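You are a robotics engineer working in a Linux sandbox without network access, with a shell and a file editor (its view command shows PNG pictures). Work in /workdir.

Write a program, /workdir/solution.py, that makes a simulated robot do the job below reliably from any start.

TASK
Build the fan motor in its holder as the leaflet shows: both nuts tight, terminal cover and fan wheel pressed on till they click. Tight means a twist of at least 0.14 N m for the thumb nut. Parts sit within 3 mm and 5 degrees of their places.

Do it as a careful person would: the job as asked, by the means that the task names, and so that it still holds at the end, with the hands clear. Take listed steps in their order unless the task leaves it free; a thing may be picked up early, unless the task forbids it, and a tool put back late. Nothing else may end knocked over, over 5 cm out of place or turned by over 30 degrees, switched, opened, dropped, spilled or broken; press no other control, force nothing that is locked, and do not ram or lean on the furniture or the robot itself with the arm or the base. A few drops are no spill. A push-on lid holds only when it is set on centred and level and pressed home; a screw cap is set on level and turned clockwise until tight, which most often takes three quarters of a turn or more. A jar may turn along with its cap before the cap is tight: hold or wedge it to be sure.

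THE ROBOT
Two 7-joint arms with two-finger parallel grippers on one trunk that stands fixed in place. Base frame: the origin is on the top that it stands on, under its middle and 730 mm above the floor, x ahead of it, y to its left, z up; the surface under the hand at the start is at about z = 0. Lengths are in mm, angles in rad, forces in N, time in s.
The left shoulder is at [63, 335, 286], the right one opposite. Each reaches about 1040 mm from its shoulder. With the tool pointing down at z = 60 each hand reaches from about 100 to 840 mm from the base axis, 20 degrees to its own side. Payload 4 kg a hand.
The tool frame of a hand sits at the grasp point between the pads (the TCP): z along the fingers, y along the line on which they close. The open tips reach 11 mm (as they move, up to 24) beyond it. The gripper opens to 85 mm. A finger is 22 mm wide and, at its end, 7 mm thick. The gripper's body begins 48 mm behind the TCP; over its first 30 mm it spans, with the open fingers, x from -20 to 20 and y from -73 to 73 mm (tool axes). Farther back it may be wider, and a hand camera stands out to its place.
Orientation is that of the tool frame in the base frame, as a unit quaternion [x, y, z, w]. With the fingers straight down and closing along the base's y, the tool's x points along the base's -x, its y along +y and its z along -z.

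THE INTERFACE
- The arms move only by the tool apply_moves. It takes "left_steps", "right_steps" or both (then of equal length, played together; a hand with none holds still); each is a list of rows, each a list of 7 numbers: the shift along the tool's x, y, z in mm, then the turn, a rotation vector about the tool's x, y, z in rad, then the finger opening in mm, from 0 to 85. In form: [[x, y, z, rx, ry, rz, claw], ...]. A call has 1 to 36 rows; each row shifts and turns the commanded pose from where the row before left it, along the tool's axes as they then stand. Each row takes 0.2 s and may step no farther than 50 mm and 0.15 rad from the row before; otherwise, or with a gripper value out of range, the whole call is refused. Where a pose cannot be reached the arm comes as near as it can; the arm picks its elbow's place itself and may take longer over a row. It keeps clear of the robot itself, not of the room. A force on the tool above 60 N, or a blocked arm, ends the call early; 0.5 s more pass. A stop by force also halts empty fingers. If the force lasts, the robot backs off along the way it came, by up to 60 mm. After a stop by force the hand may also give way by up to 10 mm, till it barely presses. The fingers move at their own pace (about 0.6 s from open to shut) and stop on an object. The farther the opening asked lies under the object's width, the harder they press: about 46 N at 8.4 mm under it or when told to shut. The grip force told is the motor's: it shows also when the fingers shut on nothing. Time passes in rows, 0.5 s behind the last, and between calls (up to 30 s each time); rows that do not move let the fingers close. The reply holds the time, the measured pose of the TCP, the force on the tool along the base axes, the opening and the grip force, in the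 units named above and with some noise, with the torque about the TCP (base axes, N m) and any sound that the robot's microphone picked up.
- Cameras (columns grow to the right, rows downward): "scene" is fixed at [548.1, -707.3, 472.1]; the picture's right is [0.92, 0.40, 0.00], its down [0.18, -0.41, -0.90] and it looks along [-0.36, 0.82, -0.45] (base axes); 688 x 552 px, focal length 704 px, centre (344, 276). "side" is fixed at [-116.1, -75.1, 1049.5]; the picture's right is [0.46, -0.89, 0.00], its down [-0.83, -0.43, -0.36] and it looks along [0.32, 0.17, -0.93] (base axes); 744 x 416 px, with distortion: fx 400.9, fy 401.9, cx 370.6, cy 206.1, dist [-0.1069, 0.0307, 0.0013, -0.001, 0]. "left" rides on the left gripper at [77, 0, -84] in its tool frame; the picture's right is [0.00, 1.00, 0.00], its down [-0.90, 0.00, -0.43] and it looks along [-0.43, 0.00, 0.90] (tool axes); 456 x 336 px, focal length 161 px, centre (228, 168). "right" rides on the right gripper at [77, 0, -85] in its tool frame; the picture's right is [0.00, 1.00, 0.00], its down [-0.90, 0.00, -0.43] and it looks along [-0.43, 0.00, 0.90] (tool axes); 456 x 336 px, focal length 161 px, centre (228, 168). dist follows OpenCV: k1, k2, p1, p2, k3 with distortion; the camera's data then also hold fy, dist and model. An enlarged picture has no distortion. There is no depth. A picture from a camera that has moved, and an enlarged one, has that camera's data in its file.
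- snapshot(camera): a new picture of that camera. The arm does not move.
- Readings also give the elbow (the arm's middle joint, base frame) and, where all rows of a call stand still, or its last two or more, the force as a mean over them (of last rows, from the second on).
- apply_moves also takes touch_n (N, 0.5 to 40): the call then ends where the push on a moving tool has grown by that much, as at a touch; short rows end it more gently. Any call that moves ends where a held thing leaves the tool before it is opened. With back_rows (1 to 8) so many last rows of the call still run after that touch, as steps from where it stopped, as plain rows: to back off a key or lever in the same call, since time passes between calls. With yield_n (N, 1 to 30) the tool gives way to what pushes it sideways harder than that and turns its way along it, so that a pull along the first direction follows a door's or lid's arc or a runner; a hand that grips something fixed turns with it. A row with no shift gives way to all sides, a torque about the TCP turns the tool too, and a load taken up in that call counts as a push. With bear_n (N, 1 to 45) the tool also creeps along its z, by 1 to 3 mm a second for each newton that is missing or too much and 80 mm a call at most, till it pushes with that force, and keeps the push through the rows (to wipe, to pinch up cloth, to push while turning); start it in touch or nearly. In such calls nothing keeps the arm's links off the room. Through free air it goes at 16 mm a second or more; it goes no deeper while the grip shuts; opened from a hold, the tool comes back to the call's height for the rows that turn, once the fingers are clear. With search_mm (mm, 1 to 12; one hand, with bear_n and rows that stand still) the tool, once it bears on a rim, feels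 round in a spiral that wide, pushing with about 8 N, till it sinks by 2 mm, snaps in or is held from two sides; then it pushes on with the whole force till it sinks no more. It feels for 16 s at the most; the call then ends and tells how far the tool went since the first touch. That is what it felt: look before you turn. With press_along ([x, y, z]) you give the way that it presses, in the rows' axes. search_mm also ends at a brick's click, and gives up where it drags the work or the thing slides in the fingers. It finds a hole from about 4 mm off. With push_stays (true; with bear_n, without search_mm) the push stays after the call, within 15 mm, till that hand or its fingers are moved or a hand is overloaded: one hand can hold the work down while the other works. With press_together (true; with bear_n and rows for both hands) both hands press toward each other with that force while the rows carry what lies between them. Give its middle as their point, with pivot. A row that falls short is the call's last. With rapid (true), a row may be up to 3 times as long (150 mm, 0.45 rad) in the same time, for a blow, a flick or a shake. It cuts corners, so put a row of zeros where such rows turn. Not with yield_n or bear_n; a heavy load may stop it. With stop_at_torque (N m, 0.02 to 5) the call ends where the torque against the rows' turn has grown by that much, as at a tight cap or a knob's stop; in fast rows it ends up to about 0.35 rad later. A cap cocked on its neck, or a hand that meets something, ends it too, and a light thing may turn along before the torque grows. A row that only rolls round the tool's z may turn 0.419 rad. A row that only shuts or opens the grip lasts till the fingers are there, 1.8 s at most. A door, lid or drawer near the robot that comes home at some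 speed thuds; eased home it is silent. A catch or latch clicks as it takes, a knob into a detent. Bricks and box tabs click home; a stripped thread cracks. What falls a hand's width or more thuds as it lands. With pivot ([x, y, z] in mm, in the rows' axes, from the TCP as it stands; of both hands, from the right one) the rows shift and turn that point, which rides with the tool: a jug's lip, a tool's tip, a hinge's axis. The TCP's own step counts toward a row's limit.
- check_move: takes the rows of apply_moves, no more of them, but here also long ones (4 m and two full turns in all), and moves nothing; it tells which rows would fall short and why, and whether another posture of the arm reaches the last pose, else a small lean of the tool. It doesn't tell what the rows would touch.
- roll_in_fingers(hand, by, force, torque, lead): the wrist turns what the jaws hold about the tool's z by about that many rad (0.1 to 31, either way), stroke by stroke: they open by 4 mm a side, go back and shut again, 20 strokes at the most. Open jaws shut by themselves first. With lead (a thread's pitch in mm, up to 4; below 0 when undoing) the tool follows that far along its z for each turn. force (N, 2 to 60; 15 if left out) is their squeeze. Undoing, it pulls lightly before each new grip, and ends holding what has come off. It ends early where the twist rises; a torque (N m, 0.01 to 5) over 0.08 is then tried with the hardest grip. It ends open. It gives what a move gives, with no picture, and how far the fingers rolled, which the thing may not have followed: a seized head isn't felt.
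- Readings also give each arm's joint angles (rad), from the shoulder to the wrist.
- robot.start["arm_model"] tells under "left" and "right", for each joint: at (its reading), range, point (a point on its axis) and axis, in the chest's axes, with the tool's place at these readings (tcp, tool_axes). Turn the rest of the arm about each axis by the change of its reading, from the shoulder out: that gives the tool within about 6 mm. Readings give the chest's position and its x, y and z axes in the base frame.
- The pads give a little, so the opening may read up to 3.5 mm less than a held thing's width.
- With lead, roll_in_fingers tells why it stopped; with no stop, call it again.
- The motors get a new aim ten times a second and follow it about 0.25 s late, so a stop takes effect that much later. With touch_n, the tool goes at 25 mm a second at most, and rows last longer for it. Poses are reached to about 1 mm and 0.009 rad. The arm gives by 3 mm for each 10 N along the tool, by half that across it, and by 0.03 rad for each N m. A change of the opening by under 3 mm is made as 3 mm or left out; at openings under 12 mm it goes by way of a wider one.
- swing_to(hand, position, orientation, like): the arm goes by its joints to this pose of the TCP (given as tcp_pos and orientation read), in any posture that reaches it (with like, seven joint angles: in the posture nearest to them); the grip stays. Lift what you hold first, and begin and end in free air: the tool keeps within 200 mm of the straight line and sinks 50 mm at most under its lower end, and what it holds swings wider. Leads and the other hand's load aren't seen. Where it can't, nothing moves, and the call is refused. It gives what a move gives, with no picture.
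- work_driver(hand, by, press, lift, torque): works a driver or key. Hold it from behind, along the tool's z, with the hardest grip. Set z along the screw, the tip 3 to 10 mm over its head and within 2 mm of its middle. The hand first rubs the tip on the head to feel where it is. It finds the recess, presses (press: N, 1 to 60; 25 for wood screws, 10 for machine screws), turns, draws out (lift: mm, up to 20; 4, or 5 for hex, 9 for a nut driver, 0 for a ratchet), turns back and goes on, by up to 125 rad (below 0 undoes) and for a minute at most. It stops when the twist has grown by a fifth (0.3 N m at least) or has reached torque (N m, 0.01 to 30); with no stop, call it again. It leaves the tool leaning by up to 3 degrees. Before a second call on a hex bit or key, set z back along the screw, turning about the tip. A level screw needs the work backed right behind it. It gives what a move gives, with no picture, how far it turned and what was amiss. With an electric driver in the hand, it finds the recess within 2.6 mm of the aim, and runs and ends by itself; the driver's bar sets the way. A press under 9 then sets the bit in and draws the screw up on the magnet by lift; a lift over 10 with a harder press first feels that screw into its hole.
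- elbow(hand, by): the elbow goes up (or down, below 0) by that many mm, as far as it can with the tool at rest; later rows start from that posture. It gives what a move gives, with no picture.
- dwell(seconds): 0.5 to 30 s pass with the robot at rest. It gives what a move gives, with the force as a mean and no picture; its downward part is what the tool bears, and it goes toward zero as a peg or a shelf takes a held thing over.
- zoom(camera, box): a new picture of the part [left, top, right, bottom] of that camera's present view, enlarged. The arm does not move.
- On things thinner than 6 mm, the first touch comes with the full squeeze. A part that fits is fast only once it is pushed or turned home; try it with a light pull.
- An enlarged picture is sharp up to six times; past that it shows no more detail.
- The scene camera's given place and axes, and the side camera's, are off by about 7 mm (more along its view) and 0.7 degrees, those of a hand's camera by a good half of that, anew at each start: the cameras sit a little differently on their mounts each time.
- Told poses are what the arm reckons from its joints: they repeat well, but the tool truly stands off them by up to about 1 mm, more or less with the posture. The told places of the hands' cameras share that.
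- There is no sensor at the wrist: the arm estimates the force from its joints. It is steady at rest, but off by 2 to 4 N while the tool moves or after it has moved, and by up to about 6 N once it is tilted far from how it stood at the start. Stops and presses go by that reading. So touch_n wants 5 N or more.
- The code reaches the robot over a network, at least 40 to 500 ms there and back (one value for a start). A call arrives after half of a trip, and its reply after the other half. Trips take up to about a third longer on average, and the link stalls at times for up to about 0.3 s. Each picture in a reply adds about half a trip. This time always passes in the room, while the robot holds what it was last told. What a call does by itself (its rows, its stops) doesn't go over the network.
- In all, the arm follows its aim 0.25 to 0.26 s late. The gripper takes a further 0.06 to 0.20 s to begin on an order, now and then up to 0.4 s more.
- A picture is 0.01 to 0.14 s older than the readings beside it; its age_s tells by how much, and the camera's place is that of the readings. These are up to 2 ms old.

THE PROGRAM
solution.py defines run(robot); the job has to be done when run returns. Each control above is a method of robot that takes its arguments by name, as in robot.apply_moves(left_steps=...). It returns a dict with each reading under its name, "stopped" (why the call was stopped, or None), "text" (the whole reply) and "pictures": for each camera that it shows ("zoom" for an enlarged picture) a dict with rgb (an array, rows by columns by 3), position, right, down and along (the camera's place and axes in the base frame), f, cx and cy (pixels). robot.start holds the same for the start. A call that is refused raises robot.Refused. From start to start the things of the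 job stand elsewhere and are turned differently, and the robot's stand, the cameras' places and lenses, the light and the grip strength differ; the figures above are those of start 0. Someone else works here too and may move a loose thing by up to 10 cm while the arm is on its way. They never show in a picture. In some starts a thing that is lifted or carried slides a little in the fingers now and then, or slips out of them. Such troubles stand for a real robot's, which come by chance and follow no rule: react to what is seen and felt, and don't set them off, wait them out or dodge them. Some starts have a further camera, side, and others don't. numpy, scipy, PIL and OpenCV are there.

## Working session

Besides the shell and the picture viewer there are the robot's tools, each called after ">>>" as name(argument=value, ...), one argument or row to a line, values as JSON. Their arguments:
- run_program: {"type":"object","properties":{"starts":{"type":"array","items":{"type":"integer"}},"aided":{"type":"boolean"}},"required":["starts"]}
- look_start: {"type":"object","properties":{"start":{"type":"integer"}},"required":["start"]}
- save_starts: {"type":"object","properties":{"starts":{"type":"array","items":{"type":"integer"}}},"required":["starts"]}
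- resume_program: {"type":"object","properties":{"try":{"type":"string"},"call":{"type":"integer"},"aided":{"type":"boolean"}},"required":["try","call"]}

Start 0 reads:
time: 0.0
left_tcp_pos: [418.3, 428.9, 267.0]
left_orientation: [-0.001, 1.0, 0.0, 0.0]
left_wrist_force: [0.0, 0.0, 0.0]
left_ft_torque: [0.0, 0.0, 0.0]
left_gripper_width: 85.3
left_grip_force: 0.0
left_joint angles: [0.56, 0.286, 1.07, 1.798, -0.269, 1.215, -2.555]
left_elbow: [170.0, 270.9, 688.2]
right_tcp_pos: [375.5, 9.7, 260.7]
right_orientation: [-0.004, 1.0, -0.001, -0.001]
right_wrist_force: [0.0, 0.0, 0.0]
right_ft_torque: [0.0, 0.0, 0.0]
right_gripper_width: 85.3
right_grip_force: 0.1
right_joint angles: [0.82, 0.408, 0.002, 1.494, 0.0, 1.243, 2.33]
right_elbow: [178.2, -212.1, 671.9]
chest position: [0.1, 0.0, 285.8]
chest axes: [[1.0, 0.0004, 0.0], [-0.0004, 1.0, 0.0], [0.0, 0.0, 1.0]]
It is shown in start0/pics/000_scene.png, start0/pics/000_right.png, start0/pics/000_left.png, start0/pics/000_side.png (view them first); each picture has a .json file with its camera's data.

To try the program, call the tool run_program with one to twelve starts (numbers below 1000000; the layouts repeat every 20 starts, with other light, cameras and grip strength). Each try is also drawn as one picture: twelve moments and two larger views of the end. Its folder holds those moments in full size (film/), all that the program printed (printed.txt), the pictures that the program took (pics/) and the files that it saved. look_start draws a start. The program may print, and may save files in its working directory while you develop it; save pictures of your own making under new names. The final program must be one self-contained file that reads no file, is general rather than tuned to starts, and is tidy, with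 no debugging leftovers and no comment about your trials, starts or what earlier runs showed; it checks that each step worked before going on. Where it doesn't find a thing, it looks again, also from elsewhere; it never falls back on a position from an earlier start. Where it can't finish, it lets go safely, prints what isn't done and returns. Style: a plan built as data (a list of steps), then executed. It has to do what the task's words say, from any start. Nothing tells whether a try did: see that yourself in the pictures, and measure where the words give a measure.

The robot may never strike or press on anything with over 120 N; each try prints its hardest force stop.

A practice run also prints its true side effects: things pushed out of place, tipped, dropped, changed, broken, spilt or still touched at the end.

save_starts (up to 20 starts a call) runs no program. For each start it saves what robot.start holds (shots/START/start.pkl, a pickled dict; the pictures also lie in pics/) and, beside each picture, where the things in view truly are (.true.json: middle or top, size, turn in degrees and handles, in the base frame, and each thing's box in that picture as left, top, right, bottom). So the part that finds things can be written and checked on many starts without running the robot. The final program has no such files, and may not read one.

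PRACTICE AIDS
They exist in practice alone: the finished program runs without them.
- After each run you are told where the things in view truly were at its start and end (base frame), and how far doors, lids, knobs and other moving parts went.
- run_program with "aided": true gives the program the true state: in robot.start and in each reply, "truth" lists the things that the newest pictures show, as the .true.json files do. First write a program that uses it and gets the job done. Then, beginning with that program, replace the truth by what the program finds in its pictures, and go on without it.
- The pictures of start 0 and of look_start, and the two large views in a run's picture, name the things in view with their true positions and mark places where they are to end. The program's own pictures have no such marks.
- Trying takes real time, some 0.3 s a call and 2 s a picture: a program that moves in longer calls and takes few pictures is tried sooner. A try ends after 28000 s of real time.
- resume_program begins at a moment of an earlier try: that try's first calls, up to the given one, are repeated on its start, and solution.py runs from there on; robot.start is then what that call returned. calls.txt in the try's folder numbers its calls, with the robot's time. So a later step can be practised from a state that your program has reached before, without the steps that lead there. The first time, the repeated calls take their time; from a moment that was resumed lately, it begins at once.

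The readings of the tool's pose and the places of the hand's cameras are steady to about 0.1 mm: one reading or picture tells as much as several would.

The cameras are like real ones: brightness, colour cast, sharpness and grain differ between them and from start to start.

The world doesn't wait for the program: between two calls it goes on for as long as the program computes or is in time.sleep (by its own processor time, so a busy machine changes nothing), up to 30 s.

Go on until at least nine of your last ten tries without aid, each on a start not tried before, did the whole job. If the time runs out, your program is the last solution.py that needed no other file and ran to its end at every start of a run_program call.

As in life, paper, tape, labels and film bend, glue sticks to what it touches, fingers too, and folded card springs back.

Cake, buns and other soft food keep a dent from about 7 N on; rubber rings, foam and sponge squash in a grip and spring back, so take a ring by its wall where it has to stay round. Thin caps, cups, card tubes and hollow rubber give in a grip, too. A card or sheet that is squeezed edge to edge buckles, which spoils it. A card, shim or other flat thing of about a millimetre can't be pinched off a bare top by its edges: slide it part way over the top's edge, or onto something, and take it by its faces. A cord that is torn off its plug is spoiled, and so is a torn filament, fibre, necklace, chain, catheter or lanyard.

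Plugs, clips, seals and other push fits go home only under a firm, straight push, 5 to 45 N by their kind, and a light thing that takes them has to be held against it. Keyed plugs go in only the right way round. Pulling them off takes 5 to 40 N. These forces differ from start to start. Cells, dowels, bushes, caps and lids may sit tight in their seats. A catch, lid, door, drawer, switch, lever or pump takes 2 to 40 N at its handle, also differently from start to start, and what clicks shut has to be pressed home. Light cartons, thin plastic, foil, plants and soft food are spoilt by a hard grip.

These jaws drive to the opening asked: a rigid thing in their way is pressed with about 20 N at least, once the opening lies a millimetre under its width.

```bash
cd /workdir; ls -laR . | head -50; for f in start0/pics/*.json; do echo $f; cat $f; echo; done; nproc; free -g; python3 -V; pip list 2>/dev/null
```

```text
.:
total 16
drwxr-xr-x  4 agent agent 4096 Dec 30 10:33 .
drwxr-xr-x 22 root  root  4096 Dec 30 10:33 ..
drwxr-xr-x  2 agent agent 4096 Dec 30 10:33 pics
drwxr-xr-x  3 agent agent 4096 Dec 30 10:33 start0

./pics:
total 8
drwxr-xr-x 2 agent agent 4096 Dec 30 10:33 .
drwxr-xr-x 4 agent agent 4096 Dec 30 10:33 ..

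./start0:
total 12
drwxr-xr-x 3 agent agent 4096 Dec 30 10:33 .
drwxr-xr-x 4 agent agent 4096 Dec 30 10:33 ..
drwxr-xr-x 2 agent agent 4096 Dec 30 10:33 pics

./start0/pics:
total 1336
drwxr-xr-x 2 agent agent   4096 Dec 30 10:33 .
drwxr-xr-x 3 agent agent   4096 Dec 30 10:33 ..
-rw-r--r-- 1 agent agent    193 Jan  1  1970 000_left.json
-rw-r--r-- 1 agent agent 215527 Jan  1  1970 000_left.png
-rw-r--r-- 1 agent agent    189 Jan  1  1970 000_right.json
-rw-r--r-- 1 agent agent 225904 Jan  1  1970 000_right.png
-rw-r--r-- 1 agent agent    194 Jan  1  1970 000_scene.json
-rw-r--r-- 1 agent agent 460717 Jan  1  1970 000_scene.png
-rw-r--r-- 1 agent agent    274 Jan  1  1970 000_side.json
-rw-r--r-- 1 agent agent 431109 Jan  1  1970 000_side.png
start0/pics/000_left.json
{"position": [342.1, 428.8, 352.1], "right": [-0.0021, 1.0, -0.0002], "down": [0.9029, 0.0021, 0.4299], "along": [0.4299, 0.0008, -0.9029], "f": 160.7, "cx": 228.0, "cy": 168.0, "age_s": 0.021}
start0/pics/000_right.json
{"position": [298.0, 10.5, 344.7], "right": [-0.0075, 1.0, -0.002], "down": [0.9037, 0.0077, 0.428], "along": [0.428, 0.0015, -0.9038], "f": 160.7, "cx": 228.0, "cy": 168.0, "age_s": 0.023}
start0/pics/000_scene.json
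{"position": [548.1, -707.3, 472.1], "right": [0.9157, 0.4019, 0.0], "down": [0.179, -0.4079, -0.8953], "along": [-0.3598, 0.8198, -0.4454], "f": 704.3, "cx": 344.0, "cy": 276.0, "age_s": 0.024}
start0/pics/000_side.json
{"position": [-116.1, -75.1, 1049.5], "right": [0.4578, -0.8891, 0.0], "down": [-0.828, -0.4264, -0.3643], "along": [0.3239, 0.1668, -0.9313], "f": 400.9, "cx": 370.6, "cy": 206.1, "fy": 401.9, "dist": [-0.1069, 0.0307, 0.0013, -0.001, 0], "model": "radial", "age_s": 0.035}
2
               total        used        free      shared  buff/cache   available
Mem:               3           0           3           0           0           3
Swap:              0           0           0
Python 3.13.15
```

View /workdir/start0/pics/000_scene.png

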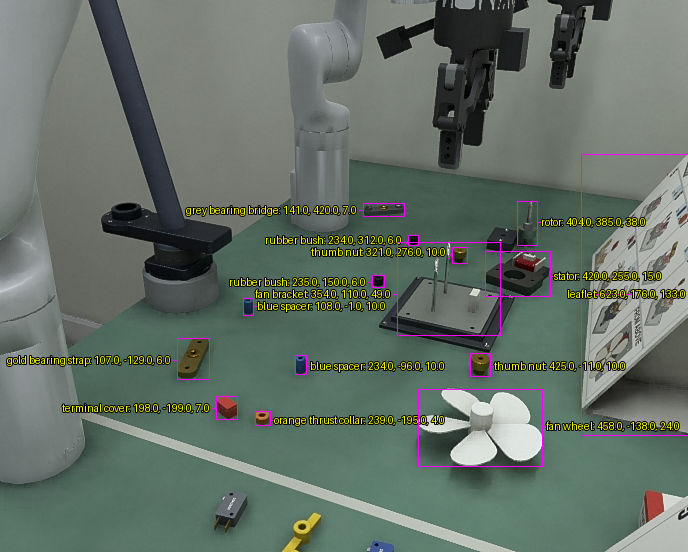

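View /workdir/start0/pics/000_right.png

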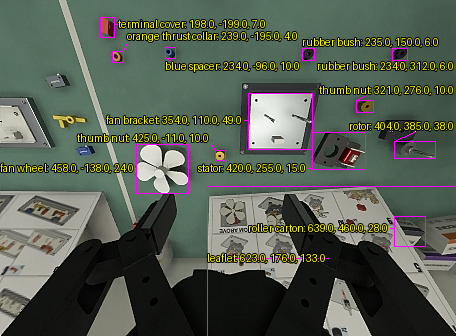

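View /workdir/start0/pics/000_left.png

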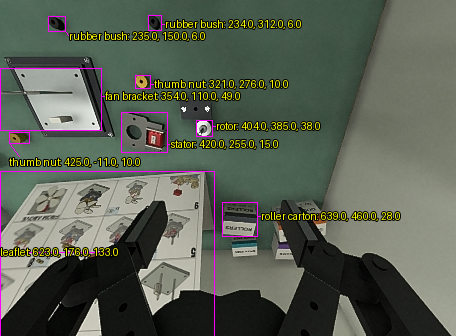

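View /workdir/start0/pics/000_side.png

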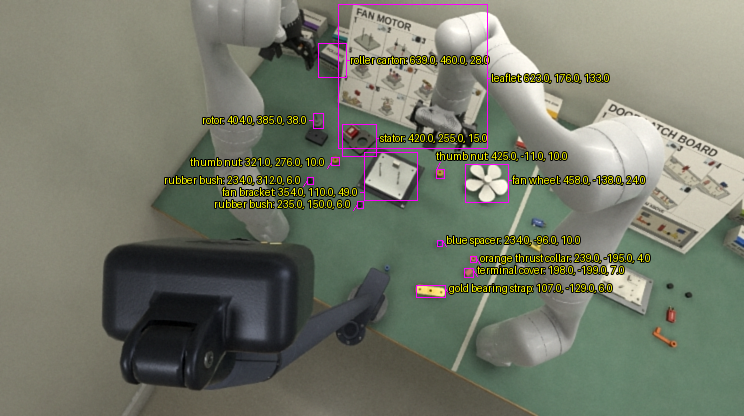

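>>> save_starts(
  starts=[0,1,2,3,4,5,6,7,8,9,10,11,12,13,14,15,16,17,18,19],
)

```text
shots/0: start.pkl, pics/000_scene.true.json, pics/000_right.true.json, pics/000_left.true.json, pics/000_side.true.json
shots/1: start.pkl, pics/000_scene.true.json, pics/000_right.true.json, pics/000_left.true.json, pics/000_side.true.json
shots/2: start.pkl, pics/000_scene.true.json, pics/000_right.true.json, pics/000_left.true.json, pics/000_side.true.json
shots/3: start.pkl, pics/000_scene.true.json, pics/000_right.true.json, pics/000_left.true.json, pics/000_side.true.json
shots/4: start.pkl, pics/000_scene.true.json, pics/000_right.true.json, pics/000_left.true.json, pics/000_side.true.json
shots/5: start.pkl, pics/000_scene.true.json, pics/000_right.true.json, pics/000_left.true.json, pics/000_side.true.json
shots/6: start.pkl, pics/000_scene.true.json, pics/000_right.true.json, pics/000_left.true.json, pics/000_side.true.json
shots/7: start.pkl, pics/000_scene.true.json, pics/000_right.true.json, pics/000_left.true.json, pics/000_side.true.json
shots/8: start.pkl, pics/000_scene.true.json, pics/000_right.true.json, pics/000_left.true.json, pics/000_side.true.json
shots/9: start.pkl, pics/000_scene.true.json, pics/000_right.true.json, pics/000_left.true.json, pics/000_side.true.json
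shots/10: start.pkl, pics/000_scene.true.json, pics/000_right.true.json, pics/000_left.true.json, pics/000_side.true.json
shots/11: start.pkl, pics/000_scene.true.json, pics/000_right.true.json, pics/000_left.true.json, pics/000_side.true.json
shots/12: start.pkl, pics/000_scene.true.json, pics/000_right.true.json, pics/000_left.true.json, pics/000_side.true.json
shots/13: start.pkl, pics/000_scene.true.json, pics/000_right.true.json, pics/000_left.true.json, pics/000_side.true.json
shots/14: start.pkl, pics/000_scene.true.json, pics/000_right.true.json, pics/000_left.true.json, pics/000_side.true.json
shots/15: start.pkl, pics/000_scene.true.json, pics/000_right.true.json, pics/000_left.true.json, pics/000_side.true.json
shots/16: start.pkl, pics/000_scene.true.json, pics/000_right.true.json, pics/000_left.true.json, pics/000_side.true.json
shots/17: start.pkl, pics/000_scene.true.json, pics/000_right.true.json, pics/000_left.true.json, pics/000_side.true.json
shots/18: start.pkl, pics/000_scene.true.json, pics/000_right.true.json, pics/000_left.true.json, pics/000_side.true.json
shots/19: start.pkl, pics/000_scene.true.json, pics/000_right.true.json, pics/000_left.true.json, pics/000_side.true.json
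```

```bash
cd /workdir; ls shots/0 shots/0/pics; cat shots/0/pics/000_scene.true.json; echo; cat shots/0/pics/000_right.true.json; python3 -c "
import pickle,numpy as np
d=pickle.load(open('shots/0/start.pkl','rb'))
for k,v in d.items():
    if k=='pictures':
        for c,p in v.items(): print(c,{a:(b.shape if a=='rgb' else b) for a,b in p.items()})
    else: print(k,v)
"; python3 -c "
import numpy,scipy,cv2,PIL; print(numpy.__version__,scipy.__version__,cv2.__version__,PIL.__version__)
"; python3 -c "import matplotlib"; python3 -c "import torch"; python3 -c "import sklearn"; which gcc g++ cc
```

```text
shots/0:
pics
start.pkl

shots/0/pics:
000_left.json
000_left.png
000_left.true.json
000_right.json
000_right.png
000_right.true.json
000_scene.json
000_scene.png
000_scene.true.json
000_side.json
000_side.png
000_side.true.json
{"time_s": 0.0, "things": [{"name": "rubber bush", "centre": [235.0, 150.0, 6.0], "size": [16.0, 16.0, 12.0], "yaw": 7.0, "tilt": 0, "foot_top_z": [0.0, 12.0], "box": [372, 275, 384, 287]}, {"name": "blue spacer", "centre": [234.0, -96.0, 10.0], "size": [12.0, 12.0, 19.0], "yaw": 74.0, "tilt": 0, "foot_top_z": [0.0, 19.0], "box": [295, 355, 306, 374]}, {"name": "rubber bush", "centre": [234.0, 312.0, 6.0], "size": [16.0, 16.0, 12.0], "yaw": 102.0, "tilt": 0, "foot_top_z": [0.0, 12.0], "box": [408, 235, 418, 245]}, {"name": "blue spacer", "centre": [108.0, -1.0, 10.0], "size": [12.0, 12.0, 19.0], "yaw": -92.0, "tilt": 0, "foot_top_z": [0.0, 19.0], "box": [243, 298, 253, 315]}, {"name": "grey bearing bridge", "centre": [141.0, 420.0, 7.0], "size": [76.0, 22.0, 14.0], "yaw": 37.0, "tilt": 0, "foot_top_z": [0.0, 14.0], "box": [363, 203, 404, 216]}, {"name": "stator", "centre": [420.0, 255.0, 15.0], "size": [72.0, 88.0, 30.0], "yaw": -15.0, "tilt":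 0, "foot_top_z": [0.0, 30.0], "box": [485, 251, 550, 296]}, {"name": "rotor", "centre": [404.0, 385.0, 38.0], "size": [30.0, 30.0, 76.0], "yaw": -131.0, "tilt": 0, "foot_top_z": [0.0, 76.0], "box": [517, 201, 537, 245]}, {"name": "orange thrust collar", "centre": [239.0, -195.0, 4.0], "size": [15.0, 15.0, 8.0], "yaw": -152.0, "tilt": 0, "foot_top_z": [0.0, 8.0], "box": [255, 411, 270, 425]}, {"name": "gold bearing strap", "centre": [107.0, -129.0, 6.0], "size": [76.0, 22.0, 11.0], "yaw": 110.0, "tilt": 0, "foot_top_z": [0.0, 11.0], "box": [177, 338, 209, 379]}, {"name": "thumb nut", "centre": [321.0, 276.0, 10.0], "size": [22.0, 22.0, 20.0], "yaw": -123.0, "tilt": 0, "foot_top_z": [0.0, 20.0], "box": [452, 247, 467, 263]}, {"name": "thumb nut", "centre": [425.0, -11.0, 10.0], "size": [22.0, 22.0, 20.0], "yaw": 85.0, "tilt": 0, "foot_top_z": [0.0, 20.0], "box": [470, 353, 490, 376]}, {"name": "terminal cover", "centre": [198.0, -199.0, 7.0], "size": [21.0, 13.0, 14.0], "yaw": 158.0, "tilt": 0, "foot_top_z": [0.0, 14.0], "box": [216, 396, 237, 419]}, {"name": "fan wheel", "centre": [458.0, -138.0, 24.0], "size": [117.0, 120.0, 48.0], "yaw": 59.0, "tilt": 0, "foot_top_z": [0.0, 48.0], "box": [418, 389, 542, 466]}, {"name": "fan bracket", "centre": [354.0, 110.0, 49.0], "size": [116.0, 110.0, 86.0], "yaw": -90.0, "tilt": 0, "foot_top_z": [6.0, 92.0], "box": [397, 242, 500, 335]}, {"name": "roller carton", "centre": [639.0, 460.0, 28.0], "size": [80.0, 60.0, 55.0], "yaw": -97.0, "tilt": 0, "foot_top_z": [0.0, 55.0]}, {"name": "leaflet", "centre": [623.0, 176.0, 133.0], "size": [420.0, 193.0, 265.0], "yaw": -85.0, "tilt": 0, "foot_top_z": [0.0, 265.0], "box": [581, 154, 688, 435]}]}
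{"time_s": 0.0, "things": [{"name": "rubber bush", "centre": [235.0, 150.0, 6.0], "size": [16.0, 16.0, 12.0], "yaw": 7.0, "tilt": 0, "foot_top_z": [0.0, 12.0], "box": [302, 48, 314, 60]}, {"name": "blue spacer", "centre": [234.0, -96.0, 10.0], "size": [12.0, 12.0, 19.0], "yaw": 74.0, "tilt": 0, "foot_top_z": [0.0, 19.0], "box": [165, 47, 175, 58]}, {"name": "rubber bush", "centre": [234.0, 312.0, 6.0], "size": [16.0, 16.0, 12.0], "yaw": 102.0, "tilt": 0, "foot_top_z": [0.0, 12.0], "box": [392, 48, 407, 60]}, {"name": "blue spacer", "centre": [108.0, -1.0, 10.0], "size": [12.0, 12.0, 19.0], "yaw": -92.0, "tilt": 0, "foot_top_z": [0.0, 19.0]}, {"name": "grey bearing bridge", "centre": [141.0, 420.0, 7.0], "size": [76.0, 22.0, 14.0], "yaw": 37.0, "tilt": 0, "foot_top_z": [0.0, 14.0]}, {"name": "stator", "centre": [420.0, 255.0, 15.0], "size": [72.0, 88.0, 30.0], "yaw": -15.0, "tilt": 0, "foot_top_z": [0.0, 30.0], "box": [312, 132, 365, 169]}, {"name": "rotor", "centre": [404.0, 385.0, 38.0], "size": [30.0, 30.0, 76.0], "yaw": -131.0, "tilt": 0, "foot_top_z": [0.0, 76.0], "box": [394, 141, 435, 158]}, {"name": "orange thrust collar", "centre": [239.0, -195.0, 4.0], "size": [15.0, 15.0, 8.0], "yaw": -152.0, "tilt": 0, "foot_top_z": [0.0, 8.0], "box": [112, 51, 123, 62]}, {"name": "gold bearing strap", "centre": [107.0, -129.0, 6.0], "size": [76.0, 22.0, 11.0], "yaw": 110.0, "tilt": 0, "foot_top_z": [0.0, 11.0]}, {"name": "thumb nut", "centre": [321.0, 276.0, 10.0], "size": [22.0, 22.0, 20.0], "yaw": -123.0, "tilt": 0, "foot_top_z": [0.0, 20.0], "box": [356, 100, 373, 112]}, {"name": "thumb nut", "centre": [425.0, -11.0, 10.0], "size": [22.0, 22.0, 20.0], "yaw": 85.0, "tilt": 0, "foot_top_z": [0.0, 20.0], "box": [215, 150, 225, 160]}, {"name": "terminal cover", "centre": [198.0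, -199.0, 7.0], "size": [21.0, 13.0, 14.0], "yaw": 158.0, "tilt": 0, "foot_top_z": [0.0, 14.0], "box": [100, 17, 114, 37]}, {"name": "fan wheel", "centre": [458.0, -138.0, 24.0], "size": [117.0, 120.0, 48.0], "yaw": 59.0, "tilt": 0, "foot_top_z": [0.0, 48.0], "box": [136, 144, 188, 193]}, {"name": "fan bracket", "centre": [354.0, 110.0, 49.0], "size": [116.0, 110.0, 86.0], "yaw": -90.0, "tilt": 0, "foot_top_z": [6.0, 92.0], "box": [248, 93, 312, 149]}, {"name": "roller carton", "centre": [639.0, 460.0, 28.0], "size": [80.0, 60.0, 55.0], "yaw": -97.0, "tilt": 0, "foot_top_z": [0.0, 55.0], "box": [394, 216, 425, 246]}, {"name": "leaflet", "centre": [623.0, 176.0, 133.0], "size": [420.0, 193.0, 265.0], "yaw": -85.0, "tilt": 0, "foot_top_z": [0.0, 265.0], "box": [207, 186, 456, 336]}]}stopped None
text time: 0.0
left_tcp_pos: [418.3, 428.9, 267.0]
left_orientation: [-0.001, 1.0, 0.0, 0.0]
left_wrist_force: [0.0, 0.0, 0.0]
left_ft_torque: [0.0, 0.0, 0.0]
left_gripper_width: 85.3
left_grip_force: 0.0
left_joint angles: [0.56, 0.286, 1.07, 1.798, -0.269, 1.215, -2.555]
left_elbow: [170.0, 270.9, 688.2]
right_tcp_pos: [375.5, 9.7, 260.7]
right_orientation: [-0.004, 1.0, -0.001, -0.001]
right_wrist_force: [0.0, 0.0, 0.0]
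right_ft_torque: [0.0, 0.0, 0.0]
right_gripper_width: 85.3
right_grip_force: 0.1
right_joint angles: [0.82, 0.408, 0.002, 1.494, 0.0, 1.243, 2.33]
right_elbow: [178.2, -212.1, 671.9]
chest position: [0.1, 0.0, 285.8]
chest axes: [[1.0, 0.0004, 0.0], [-0.0004, 1.0, 0.0], [0.0, 0.0, 1.0]]
time 0.0
left_tcp_pos [418.3, 428.9, 267.0]
left_orientation [-0.001, 1.0, 0.0, 0.0]
left_wrist_force [0.0, 0.0, 0.0]
left_ft_torque [0.0, 0.0, 0.0]
left_gripper_width 85.3
left_grip_force 0.0
left_joint angles [0.56, 0.286, 1.07, 1.798, -0.269, 1.215, -2.555]
left_elbow [170.0, 270.9, 688.2]
right_tcp_pos [375.5, 9.7, 260.7]
right_orientation [-0.004, 1.0, -0.001, -0.001]
right_wrist_force [0.0, 0.0, 0.0]
right_ft_torque [0.0, 0.0, 0.0]
right_gripper_width 85.3
right_grip_force 0.1
right_joint angles [0.82, 0.408, 0.002, 1.494, 0.0, 1.243, 2.33]
right_elbow [178.2, -212.1, 671.9]
chest position [0.1, 0.0, 285.8]
chest axes [[1.0, 0.0004, 0.0], [-0.0004, 1.0, 0.0], [0.0, 0.0, 1.0]]
scene {'position': array([ 548.1, -707.3,  472.1]), 'right': array([0.9157, 0.4019, 0.    ]), 'down': array([ 0.179 , -0.4079, -0.8953]), 'along': array([-0.3598,  0.8198, -0.4454]), 'f': 704.3, 'cx': 344.0, 'cy': 276.0, 'age_s': 0.024, 'rgb': (552, 688, 3)}
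right {'position': array([298. ,  10.5, 344.7]), 'right': array([-0.0075,  1.    , -0.002 ]), 'down': array([0.9037, 0.0077, 0.428 ]), 'along': array([ 0.428 ,  0.0015, -0.9038]), 'f': 160.7, 'cx': 228.0, 'cy': 168.0, 'age_s': 0.023, 'rgb': (336, 456, 3)}
left {'position': array([342.1, 428.8, 352.1]), 'right': array([-2.1e-03,  1.0e+00, -2.0e-04]), 'down': array([0.9029, 0.0021, 0.4299]), 'along': array([ 4.299e-01,  8.000e-04, -9.029e-01]), 'f': 160.7, 'cx': 228.0, 'cy': 168.0, 'age_s': 0.021, 'rgb': (336, 456, 3)}
side {'position': array([-116.1,  -75.1, 1049.5]), 'right': array([ 0.4578, -0.8891,  0.    ]), 'down': array([-0.828 , -0.4264, -0.3643]), 'along': array([ 0.3239,  0.1668, -0.9313]), 'f': 400.9, 'cx': 370.6, 'cy': 206.1, 'fy': 401.9, 'dist': array([-0.1069,  0.0307,  0.0013, -0.001 ,  0.    ]), 'model': 'radial', 'age_s': 0.035, 'rgb': (416, 744, 3)}
arm_model {'left': {'at': [0.56095, 0.28676, 1.07024, 1.79856, -0.26826, 1.21405, -2.55569], 'range': [[-3.05433, 3.05433], [-2.19911, 2.19911], [-3.05433, 3.05433], [0.03491, 2.53073], [-3.05433, 3.05433], [-2.04204, 2.04204], [-3.05433, 3.05433]], 'point': [[60.0, 330.0, -128.3], [62.9, 334.6, 0.0], [116.6, 308.3, 201.8], [170.0, 271.2, 402.0], [335.5, 373.9, 327.7], [418.3, 428.7, 290.8], [418.4, 428.6, 123.3]], 'axis': [[0.0, 0.0, -1.0], [0.532, 0.8467, 0.0], [0.2395, -0.1505, 0.9592], [-0.4571, 0.8541, 0.2482], [0.7803, 0.519, -0.3488], [-0.5539, 0.8326, -0.0003], [0.0005, 0.0, -1.0]], 'slides': [False, False, False, False, False, False, False], 'tcp': [418.5, 428.6, -18.7], 'tool_axes': [[-1.0, -0.001, -0.0005], [-0.001, 1.0, 0.0], [0.0005, 0.0, -1.0]]}, 'right': {'at': [0.82013, 0.40788, 0.00122, 1.49313, -0.0007, 1.24337, 2.32967], 'range': [[-3.05433, 3.05433], [-2.19911, 2.19911], [-3.05433, 3.05433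], [0.03491, 2.53073], [-3.05433, 3.05433], [-2.04204, 2.04204], [-3.05433, 3.05433]], 'point': [[60.0, -330.0, -128.3], [63.9, -333.7, 0.0], [125.5, -277.0, 193.2], [177.8, -211.6, 386.3], [307.8, -63.3, 318.7], [376.1, 10.0, 284.4], [375.7, 9.8, 116.9]], 'axis': [[0.0, 0.0, 1.0], [-0.7312, 0.6822, 0.0], [-0.2706, -0.29, -0.918], [-0.7305, 0.683, -0.0005], [-0.6462, -0.6909, 0.3242], [-0.7303, 0.6831, 0.0001], [0.002, 0.002, 1.0]], 'slides': [False, False, False, False, False, False, False], 'tcp': [375.4, 9.5, -25.1], 'tool_axes': [[-1.0, -0.0069, 0.002], [-0.0069, 1.0, -0.002], [-0.002, -0.002, -1.0]]}}
2.3.5 1.16.1 4.12.0 12.3.0Traceback (most recent call last):
  File "<string>", line 1, in <module>
    import matplotlib
ModuleNotFoundError: No module named 'matplotlib'
Traceback (most recent call last):
  File "<string>", line 1, in <module>
    import torch
ModuleNotFoundError: No module named 'torch'
Traceback (most recent call last):
  File "<string>", line 1, in <module>
    import sklearn
ModuleNotFoundError: No module named 'sklearn'
which: no gcc in (/usr/local/sbin:/usr/local/bin:/usr/sbin:/usr/bin:/sbin:/bin)
which: no g++ in (/usr/local/sbin:/usr/local/bin:/usr/sbin:/usr/bin:/sbin:/bin)
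which: no cc in (/usr/local/sbin:/usr/local/bin:/usr/sbin:/usr/bin:/sbin:/bin)
```

```bash
cd /workdir; mkdir -p tmp; cat > tmp/sheet.py <<'E'
import pickle,numpy as np,cv2,json,glob
ims=[]
for s in range(20):
    d=pickle.load(open(f'shots/{s}/start.pkl','rb'))
    ims.append(d['pictures']['scene']['rgb'])
    T={}
    for f in sorted(glob.glob(f'shots/{s}/pics/*.true.json')):
        for t in json.load(open(f))['things']:
            T[(t['name'],tuple(t['centre']))]=t
    print('=====',s,list(d['pictures']),d['left_tcp_pos'],d['right_tcp_pos'],d['left_orientation'],d['right_orientation'],d['chest position'], d['pictures']['scene']['position'],d['pictures']['scene']['rgb'].shape,d['pictures']['right']['rgb'].shape,d['pictures']['right']['f'])
    print('; '.join(f"{t['name']} {[int(x) for x in t['centre']]} y{t['yaw']:.0f}"+(f" tilt{t['tilt']}" if t['tilt'] else '') for k,t in sorted(T.items())))
for k in range(0,20,4):
    a=[cv2.resize(i,(688,552)) for i in ims[k:k+4]]
    cv2.imwrite(f'tmp/sheet{k}.png',np.vstack([np.hstack(a[:2]),np.hstack(a[2:])])[:,:,::-1])
E
python3 tmp/sheet.py
```

```text
===== 0 ['scene', 'right', 'left', 'side'] [418.3, 428.9, 267.0] [375.5, 9.7, 260.7] [-0.001, 1.0, 0.0, 0.0] [-0.004, 1.0, -0.001, -0.001] [0.1, 0.0, 285.8] [ 548.1 -707.3  472.1] (552, 688, 3) (336, 456, 3) 160.7
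blue spacer [108, -1, 10] y-92; blue spacer [234, -96, 10] y74; fan bracket [354, 110, 49] y-90; fan wheel [458, -138, 24] y59; gold bearing strap [107, -129, 6] y110; grey bearing bridge [141, 420, 7] y37; leaflet [623, 176, 133] y-85; orange thrust collar [239, -195, 4] y-152; roller carton [639, 460, 28] y-97; rotor [404, 385, 38] y-131; rubber bush [234, 312, 6] y102; rubber bush [235, 150, 6] y7; stator [420, 255, 15] y-15; terminal cover [198, -199, 7] y158; thumb nut [321, 276, 10] y-123; thumb nut [425, -11, 10] y85
===== 1 ['scene', 'right', 'left', 'side'] [428.7, 618.5, 273.2] [369.8, 68.6, 227.4] [0.0, 1.0, 0.0, 0.001] [-0.001, 1.0, 0.0, 0.0] [-0.1, 0.0, 285.8] [ 512.8 -697.   380.3] (552, 688, 3) (336, 456, 3) 160.7
blue spacer [93, 153, 10] y-50; blue spacer [283, -208, 10] y-159; door hook carton [589, 660, 35] y-78; fan bracket [304, 160, 49] y-90; fan wheel [85, -179, 24] y129; gold bearing strap [270, 309, 6] y-179; grey bearing bridge [457, 422, 7] y-78; leaflet [600, 232, 133] y-90; orange thrust collar [324, 17, 4] y-46; rotor [153, 337, 38] y-134; rubber bush [287, 262, 6] y75; rubber bush [396, 481, 6] y52; stator [154, 471, 15] y147; terminal cover [148, 269, 7] y-14; thumb nut [64, 61, 10] y-22; thumb nut [239, 24, 10] y77
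===== 2 ['scene', 'right', 'left', 'side'] [416.0, 196.2, 352.8] [433.6, -152.0, 320.5] [0.0, 1.0, 0.0, 0.0] [0.0, 1.0, 0.0, 0.0] [0.0, -0.0, 285.9] [  34.7  -60.9 1070.4] (552, 688, 3) (336, 456, 3) 160.7
blue spacer [277, -99, 10] y-140; blue spacer [318, -57, 10] y156; fan bracket [354, 60, 49] y-90; fan wheel [449, -232, 24] y57; fuse carton [639, -260, 18] y-84; gold bearing strap [187, -285, 6] y-34; grey bearing bridge [311, 374, 7] y146; leaflet [654, 131, 133] y-87; orange thrust collar [208, -166, 4] y25; rotor [297, 211, 38] y-168; rubber bush [191, 164, 6] y39; rubber bush [298, 255, 6] y124; stator [434, 245, 15] y-127; terminal cover [504, -51, 7] y-146; thumb nut [187, -34, 10] y25; thumb nut [259, 105, 10] y-149
===== 3 ['scene', 'right', 'left', 'side'] [436.9, 143.0, 317.0] [426.6, -171.2, 345.6] [0.0, 1.0, 0.0, 0.0] [0.0, 1.0, 0.0, 0.001] [0.0, -0.2, 285.8] [ 532.5 -742.   500.3] (552, 688, 3) (336, 456, 3) 160.7
blue spacer [206, -308, 10] y133; blue spacer [213, 30, 10] y-80; fan bracket [354, 10, 49] y-90; fan wheel [373, -191, 24] y-175; gold bearing strap [197, -205, 6] y166; grey bearing bridge [163, 36, 7] y-75; leaflet [613, 57, 133] y-90; orange thrust collar [468, -179, 4] y-93; roller carton [639, 360, 28] y-97; rotor [230, 184, 38] y-152; rubber bush [314, 197, 6] y117; rubber bush [388, 167, 6] y176; stator [191, 369, 15] y61; terminal cover [278, -103, 7] y-157; thumb nut [108, -206, 10] y49; thumb nut [358, -343, 10] y-27
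===== 4 ['scene', 'right', 'left', 'side'] [467.1, 277.9, 279.4] [365.0, -91.2, 341.9] [0.0, 1.0, 0.0, 0.0] [0.0, 1.0, 0.0, 0.0] [-0.0, 0.1, 285.7] [  92.9  323.5 1044.4] (552, 688, 3) (336, 456, 3) 160.7
blue spacer [179, -182, 10] y-147; blue spacer [249, 325, 10] y-165; fan bracket [354, 110, 49] y-90; fan wheel [396, -197, 24] y-76; gold bearing strap [203, 121, 6] y-20; grey bearing bridge [172, 302, 7] y-81; leaflet [640, 63, 133] y-90; orange thrust collar [269, -22, 4] y48; roller carton [639, 460, 28] y-97; rotor [402, 446, 38] y-132; rubber bush [285, 303, 6] y-173; rubber bush [320, -17, 6] y-149; stator [445, 264, 15] y-158; terminal cover [206, -84, 7] y-98; thumb nut [147, -67, 10] y-154; thumb nut [234, 176, 10] y8
===== 5 ['scene', 'right', 'left', 'side'] [543.2, -6.2, 328.2] [450.2, -439.4, 269.7] [-0.001, 1.0, 0.0, -0.001] [0.0, 1.0, 0.0, 0.0] [0.2, 0.0, 285.9] [-189.2 -137.5 1379.3] (552, 688, 3) (336, 456, 3) 160.7
blue microswitch [318, -375, 6] y-82; blue spacer [80, -204, 10] y124; blue spacer [147, 66, 10] y-58; fan wheel [295, -167, 24] y-84; gold bearing strap [71, -148, 6] y-25; grey bearing bridge [151, 267, 7] y-138; leaflet [528, -580, 133] y-90; leaflet [561, 105, 133] y-84; orange thrust collar [87, -68, 4] y-146; rotor [82, 66, 38] y-161; rubber bush [154, -94, 6] y-4; rubber bush [157, -47, 6] y-90; stator [348, 232, 15] y113; terminal cover [218, -72, 7] y-30; thumb nut [14, -212, 10] y-84; thumb nut [470, -187, 10] y-39
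===== 6 ['scene', 'right', 'left', 'side'] [440.9, 129.7, 320.0] [499.5, -215.3, 254.1] [0.0, 1.0, 0.0, 0.0] [0.0, 1.0, 0.0, 0.001] [0.0, 0.2, 285.8] [-90.6   2.3 801.1] (552, 688, 3) (336, 456, 3) 160.7
blue microswitch [418, -425, 6] y-82; blue spacer [141, -223, 10] y-28; blue spacer [394, 119, 10] y-179; fan wheel [441, -289, 24] y-70; fuse carton [639, -310, 18] y-84; gold bearing strap [160, 182, 6] y-109; grey bearing bridge [480, 266, 7] y-19; leaflet [674, -22, 133] y-93; orange thrust collar [274, -94, 4] y155; rotor [115, 261, 38] y17; rubber bush [201, -136, 6] y-7; rubber bush [263, -193, 6] y14; stator [281, 339, 15] y63; terminal cover [180, -61, 7] y-97; thumb nut [190, 28, 10] y-176; thumb nut [197, -242, 10] y-83
===== 7 ['scene', 'right', 'left', 'side'] [431.7, 158.1, 289.5] [497.3, -219.4, 303.4] [-0.001, 1.0, 0.0, 0.0] [0.0, 1.0, 0.0, 0.001] [0.1, -0.1, 285.8] [-48.1 -99.6 955.7] (552, 688, 3) (336, 456, 3) 160.7
blue spacer [251, 21, 10] y69; blue spacer [371, 113, 10] y87; fan bracket [354, 10, 49] y-90; fan wheel [84, -185, 24] y166; fuse carton [639, -310, 18] y-84; gold bearing strap [390, -141, 6] y53; grey bearing bridge [467, 88, 7] y106; leaflet [641, 9, 133] y-89; orange thrust collar [214, 9, 4] y174; rotor [367, 168, 38] y165; rubber bush [293, 224, 6] y-135; rubber bush [449, -132, 6] y-141; stator [55, 219, 15] y-5; terminal cover [218, 58, 7] y-50; thumb nut [485, -28, 10] y28; thumb nut [497, -131, 10] y-90
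===== 8 ['scene', 'right', 'left', 'side'] [509.7, 452.9, 328.2] [374.2, -38.0, 328.1] [-0.001, 1.0, 0.0, 0.0] [-0.001, 1.0, 0.0, 0.0] [-0.1, 0.1, 285.7] [-268.7 -433.1  739.3] (552, 688, 3) (336, 456, 3) 160.7
blue spacer [281, -128, 10] y159; blue spacer [311, -1, 10] y125; door hook carton [639, 610, 35] y-78; fan bracket [354, 110, 49] y-90; fan wheel [458, -189, 24] y76; gold bearing strap [159, 80, 6] y-38; grey bearing bridge [161, 365, 7] y40; orange thrust collar [479, 194, 4] y-103; roller carton [639, 460, 28] y-97; rotor [459, 278, 38] y32; rubber bush [290, 285, 6] y-38; rubber bush [358, 266, 6] y140; stator [453, -12, 15] y75; terminal cover [258, -12, 7] y162; thumb nut [113, -72, 10] y-102; thumb nut [203, 234, 10] y-119
===== 9 ['scene', 'right', 'left', 'side'] [505.6, 371.4, 259.7] [374.7, -33.8, 281.5] [0.0, 1.0, 0.0, 0.001] [0.0, 1.0, 0.0, 0.0] [-0.3, -0.2, 285.7] [-101.2    2.4  792.4] (552, 688, 3) (336, 456, 3) 160.7
blue spacer [428, 92, 10] y36; blue spacer [435, 137, 10] y-168; fan bracket [304, 60, 49] y-90; fan wheel [325, -230, 24] y41; gold bearing strap [46, -241, 6] y-162; grey bearing bridge [170, 0, 7] y32; leaflet [582, 37, 133] y-85; orange thrust collar [257, 176, 4] y-179; roller carton [589, 410, 28] y-97; rotor [225, 311, 38] y-50; rubber bush [180, 133, 6] y-149; rubber bush [365, 309, 6] y-11; stator [385, 216, 15] y169; terminal cover [382, -117, 7] y103; thumb nut [301, 195, 10] y-100; thumb nut [324, -64, 10] y162
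===== 10 ['scene', 'right', 'left', 'side'] [420.3, 185.8, 317.8] [487.1, -242.7, 250.9] [0.0, 1.0, 0.0, 0.0] [-0.001, 1.0, 0.0, 0.003] [-0.1, -0.1, 285.9] [-157.7 -429.6  807.9] (552, 688, 3) (336, 456, 3) 160.7
blue microswitch [418, -425, 6] y-82; blue spacer [137, -177, 10] y-90; blue spacer [321, -100, 10] y-117; fan wheel [420, -253, 24] y79; fuse carton [639, -310, 18] y-84; gold bearing strap [218, -229, 6] y135; grey bearing bridge [498, 95, 7] y-89; leaflet [649, 0, 133] y-94; orange thrust collar [494, -142, 4] y16; rotor [218, 226, 38] y160; rubber bush [327, 224, 6] y-124; rubber bush [355, 355, 6] y-118; stator [454, 228, 15] y-80; terminal cover [260, -122, 7] y-95; thumb nut [213, -4, 10] y77; thumb nut [283, -171, 10] y-88
===== 11 ['scene', 'right', 'left', 'side'] [439.4, 136.4, 344.8] [555.9, -377.8, 252.9] [0.0, 1.0, -0.001, 0.001] [0.0, 1.0, 0.001, 0.0] [0.0, 0.0, 285.7] [ -41.1  -16.7 1011.9] (552, 688, 3) (336, 456, 3) 160.7
blue microswitch [418, -475, 6] y-82; blue spacer [37, -229, 10] y172; blue spacer [355, -150, 10] y67; fan wheel [334, -327, 24] y155; fuse carton [639, -360, 18] y-84; gold bearing strap [479, 4, 6] y-132; grey bearing bridge [104, 183, 7] y-178; lamp carton [744, -360, 48] y-90; orange thrust collar [421, -189, 4] y104; rotor [544, 217, 38] y10; rubber bush [259, 112, 6] y-71; rubber bush [338, 88, 6] y61; stator [458, 138, 15] y26; terminal cover [442, -153, 7] y82; thumb nut [185, -107, 10] y-102; thumb nut [224, -56, 10] y70
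===== 12 ['scene', 'right', 'left', 'side'] [415.5, 197.0, 353.7] [443.5, -123.0, 262.5] [0.0, 1.0, 0.0, 0.001] [0.0, 1.0, 0.001, 0.001] [-0.0, -0.1, 285.8] [   34.9 -1072.3   843.5] (552, 688, 3) (336, 456, 3) 160.7
blue spacer [198, -324, 10] y118; blue spacer [403, -209, 10] y41; fan bracket [354, 10, 49] y-90; fan wheel [182, -192, 24] y-120; fuse carton [639, -310, 18] y-84; gold bearing strap [226, 49, 6] y102; grey bearing bridge [197, 293, 7] y-63; leaflet [645, 19, 133] y-81; orange thrust collar [277, 128, 4] y174; rotor [477, 201, 38] y3; rubber bush [279, 203, 6] y-176; rubber bush [425, -106, 6] y-142; stator [128, -39, 15] y-140; terminal cover [226, -24, 7] y17; thumb nut [368, 183, 10] y110; thumb nut [373, -160, 10] y7
===== 13 ['scene', 'right', 'left', 'side'] [366.9, 83.5, 332.8] [444.3, -313.4, 273.1] [-0.001, 1.0, 0.0, 0.0] [0.0, 1.0, 0.001, 0.0] [-0.0, -0.0, 285.9] [  94.7   37.8 1057.7] (552, 688, 3) (336, 456, 3) 160.7
blue microswitch [418, -525, 6] y-82; blue spacer [171, 126, 10] y-48; blue spacer [266, 81, 10] y2; fan bracket [354, -90, 49] y-90; fan wheel [413, -377, 24] y-164; fuse carton [639, -410, 18] y-84; gold bearing strap [307, -209, 6] y-84; grey bearing bridge [449, 161, 7] y-38; orange thrust collar [348, -249, 4] y-83; rotor [478, -52, 38] y-139; rubber bush [178, -2, 6] y149; rubber bush [378, 241, 6] y-155; stator [154, 231, 15] y-23; terminal cover [215, -89, 7] y-17; thumb nut [197, -325, 10] y-77; thumb nut [395, -232, 10] y104
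===== 14 ['scene', 'right', 'left', 'side'] [437.9, 139.7, 326.3] [494.3, -226.6, 300.2] [0.0, 1.0, 0.0, 0.0] [0.0, 1.0, 0.001, 0.001] [0.0, 0.1, 285.7] [ 389.3 -762.2  591.5] (552, 688, 3) (336, 456, 3) 160.7
blue spacer [152, -76, 10] y-131; blue spacer [351, 161, 10] y-138; fan bracket [354, 10, 49] y-90; fan wheel [360, -262, 24] y72; fuse carton [639, -310, 18] y-84; gold bearing strap [193, 55, 6] y53; grey bearing bridge [121, 197, 7] y102; leaflet [651, -13, 133] y-88; orange thrust collar [101, -226, 4] y-121; rotor [230, 177, 38] y-163; rubber bush [229, -20, 6] y-35; rubber bush [269, 116, 6] y50; stator [454, 175, 15] y56; terminal cover [127, 39, 7] y-31; thumb nut [215, -210, 10] y136; thumb nut [318, -130, 10] y-143
===== 15 ['scene', 'right', 'left', 'side'] [472.8, 267.7, 262.0] [500.8, -211.7, 299.0] [-0.001, 1.0, 0.0, 0.0] [0.0, 1.0, 0.0, 0.001] [0.1, 0.1, 285.9] [  80.4   -6.  1007.9] (552, 688, 3) (336, 456, 3) 160.7
blue spacer [104, 85, 10] y-177; blue spacer [387, -11, 10] y-96; fan wheel [195, -154, 24] y-108; fuse carton [589, -260, 18] y-84; gold bearing strap [158, 76, 6] y-84; grey bearing bridge [390, 241, 7] y-180; leaflet [589, 100, 133] y-93; orange thrust collar [232, -302, 4] y-39; roller carton [589, 410, 28] y-97; rotor [244, 179, 38] y115; rubber bush [309, 208, 6] y-150; rubber bush [445, 66, 6] y-57; stator [118, 184, 15] y-107; terminal cover [407, -96, 7] y-152; thumb nut [326, -229, 10] y-35; thumb nut [347, -156, 10] y-43
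===== 16 ['scene', 'right', 'left', 'side'] [433.5, 152.8, 334.3] [481.4, -250.8, 292.6] [0.002, 1.0, 0.001, 0.001] [-0.001, 1.0, 0.0, 0.0] [0.1, 0.0, 285.8] [ 267.9 -824.6  537. ] (552, 688, 3) (336, 456, 3) 160.7
blue spacer [85, -44, 10] y-81; blue spacer [196, -301, 10] y-87; fan wheel [322, -299, 24] y158; fuse carton [589, -310, 18] y-84; gold bearing strap [409, -113, 6] y120; grey bearing bridge [188, 29, 7] y-97; lamp carton [694, -310, 48] y-90; leaflet [622, 62, 133] y-91; orange thrust collar [143, -136, 4] y44; rotor [214, 319, 38] y-15; rubber bush [170, -87, 6] y-149; rubber bush [232, -109, 6] y-85; stator [397, 220, 15] y32; terminal cover [151, -357, 7] y-76; thumb nut [276, -179, 10] y-116; thumb nut [397, 106, 10] y-61
===== 17 ['scene', 'right', 'left', 'side'] [470.4, 273.1, 271.1] [441.7, -127.9, 291.8] [0.0, 1.0, 0.0, 0.001] [0.0, 1.0, 0.0, 0.0] [0.1, 0.1, 285.8] [ 371.9 -852.7  370.6] (552, 688, 3) (336, 456, 3) 160.7
blue spacer [107, -208, 10] y54; blue spacer [227, -2, 10] y-27; fan bracket [354, 10, 49] y-90; fan wheel [376, -283, 24] y-108; gold bearing strap [427, -139, 6] y168; grey bearing bridge [206, 305, 7] y-71; leaflet [645, 17, 133] y-88; orange thrust collar [153, 106, 4] y-167; roller carton [639, 360, 28] y-97; rotor [319, 341, 38] y2; rubber bush [121, 146, 6] y165; rubber bush [383, 187, 6] y-137; stator [294, 147, 15] y-151; terminal cover [343, -160, 7] y-65; thumb nut [162, -52, 10] y-85; thumb nut [234, -100, 10] y171
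===== 18 ['scene', 'right', 'left', 'side'] [495.5, 384.5, 338.9] [375.4, -30.6, 318.9] [0.0, 1.0, 0.0, -0.001] [0.0, 1.0, 0.0, 0.001] [0.1, 0.1, 285.7] [ 570.7 -715.6  344.3] (552, 688, 3) (336, 456, 3) 160.7
blue spacer [364, 14, 10] y117; blue spacer [412, -112, 10] y150; fan bracket [304, 160, 49] y-90; fan wheel [66, -147, 24] y-152; gold bearing strap [424, 307, 6] y37; grey bearing bridge [318, 323, 7] y23; leaflet [602, 160, 133] y-93; orange thrust collar [145, 242, 4] y164; roller carton [589, 510, 28] y-97; rotor [172, 106, 38] y23; rubber bush [385, 368, 6] y119; rubber bush [450, 121, 6] y-179; stator [72, 123, 15] y-131; terminal cover [400, 29, 7] y-60; thumb nut [172, -20, 10] y37; thumb nut [241, 289, 10] y-63
===== 19 ['scene', 'right', 'left', 'side'] [541.5, 269.0, 249.3] [506.2, -199.4, 250.0] [-0.001, 1.0, 0.0, 0.0] [0.001, 1.0, 0.0, 0.0] [0.0, -0.1, 285.9] [   5.7  172.  1052.5] (552, 688, 3) (336, 456, 3) 160.7
blue spacer [200, -73, 10] y7; blue spacer [241, 169, 10] y61; fan wheel [337, -267, 24] y-93; fuse carton [639, -260, 18] y-84; gold bearing strap [375, -142, 6] y1; grey bearing bridge [486, 388, 7] y-7; leaflet [657, 111, 133] y-86; orange thrust collar [387, -72, 4] y-103; roller carton [639, 410, 28] y-97; rotor [496, 255, 38] y-155; rubber bush [178, -23, 6] y-137; rubber bush [230, 135, 6] y4; stator [392, 210, 15] y53; terminal cover [54, -110, 7] y122; thumb nut [130, -95, 10] y81; thumb nut [461, 68, 10] y70
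```

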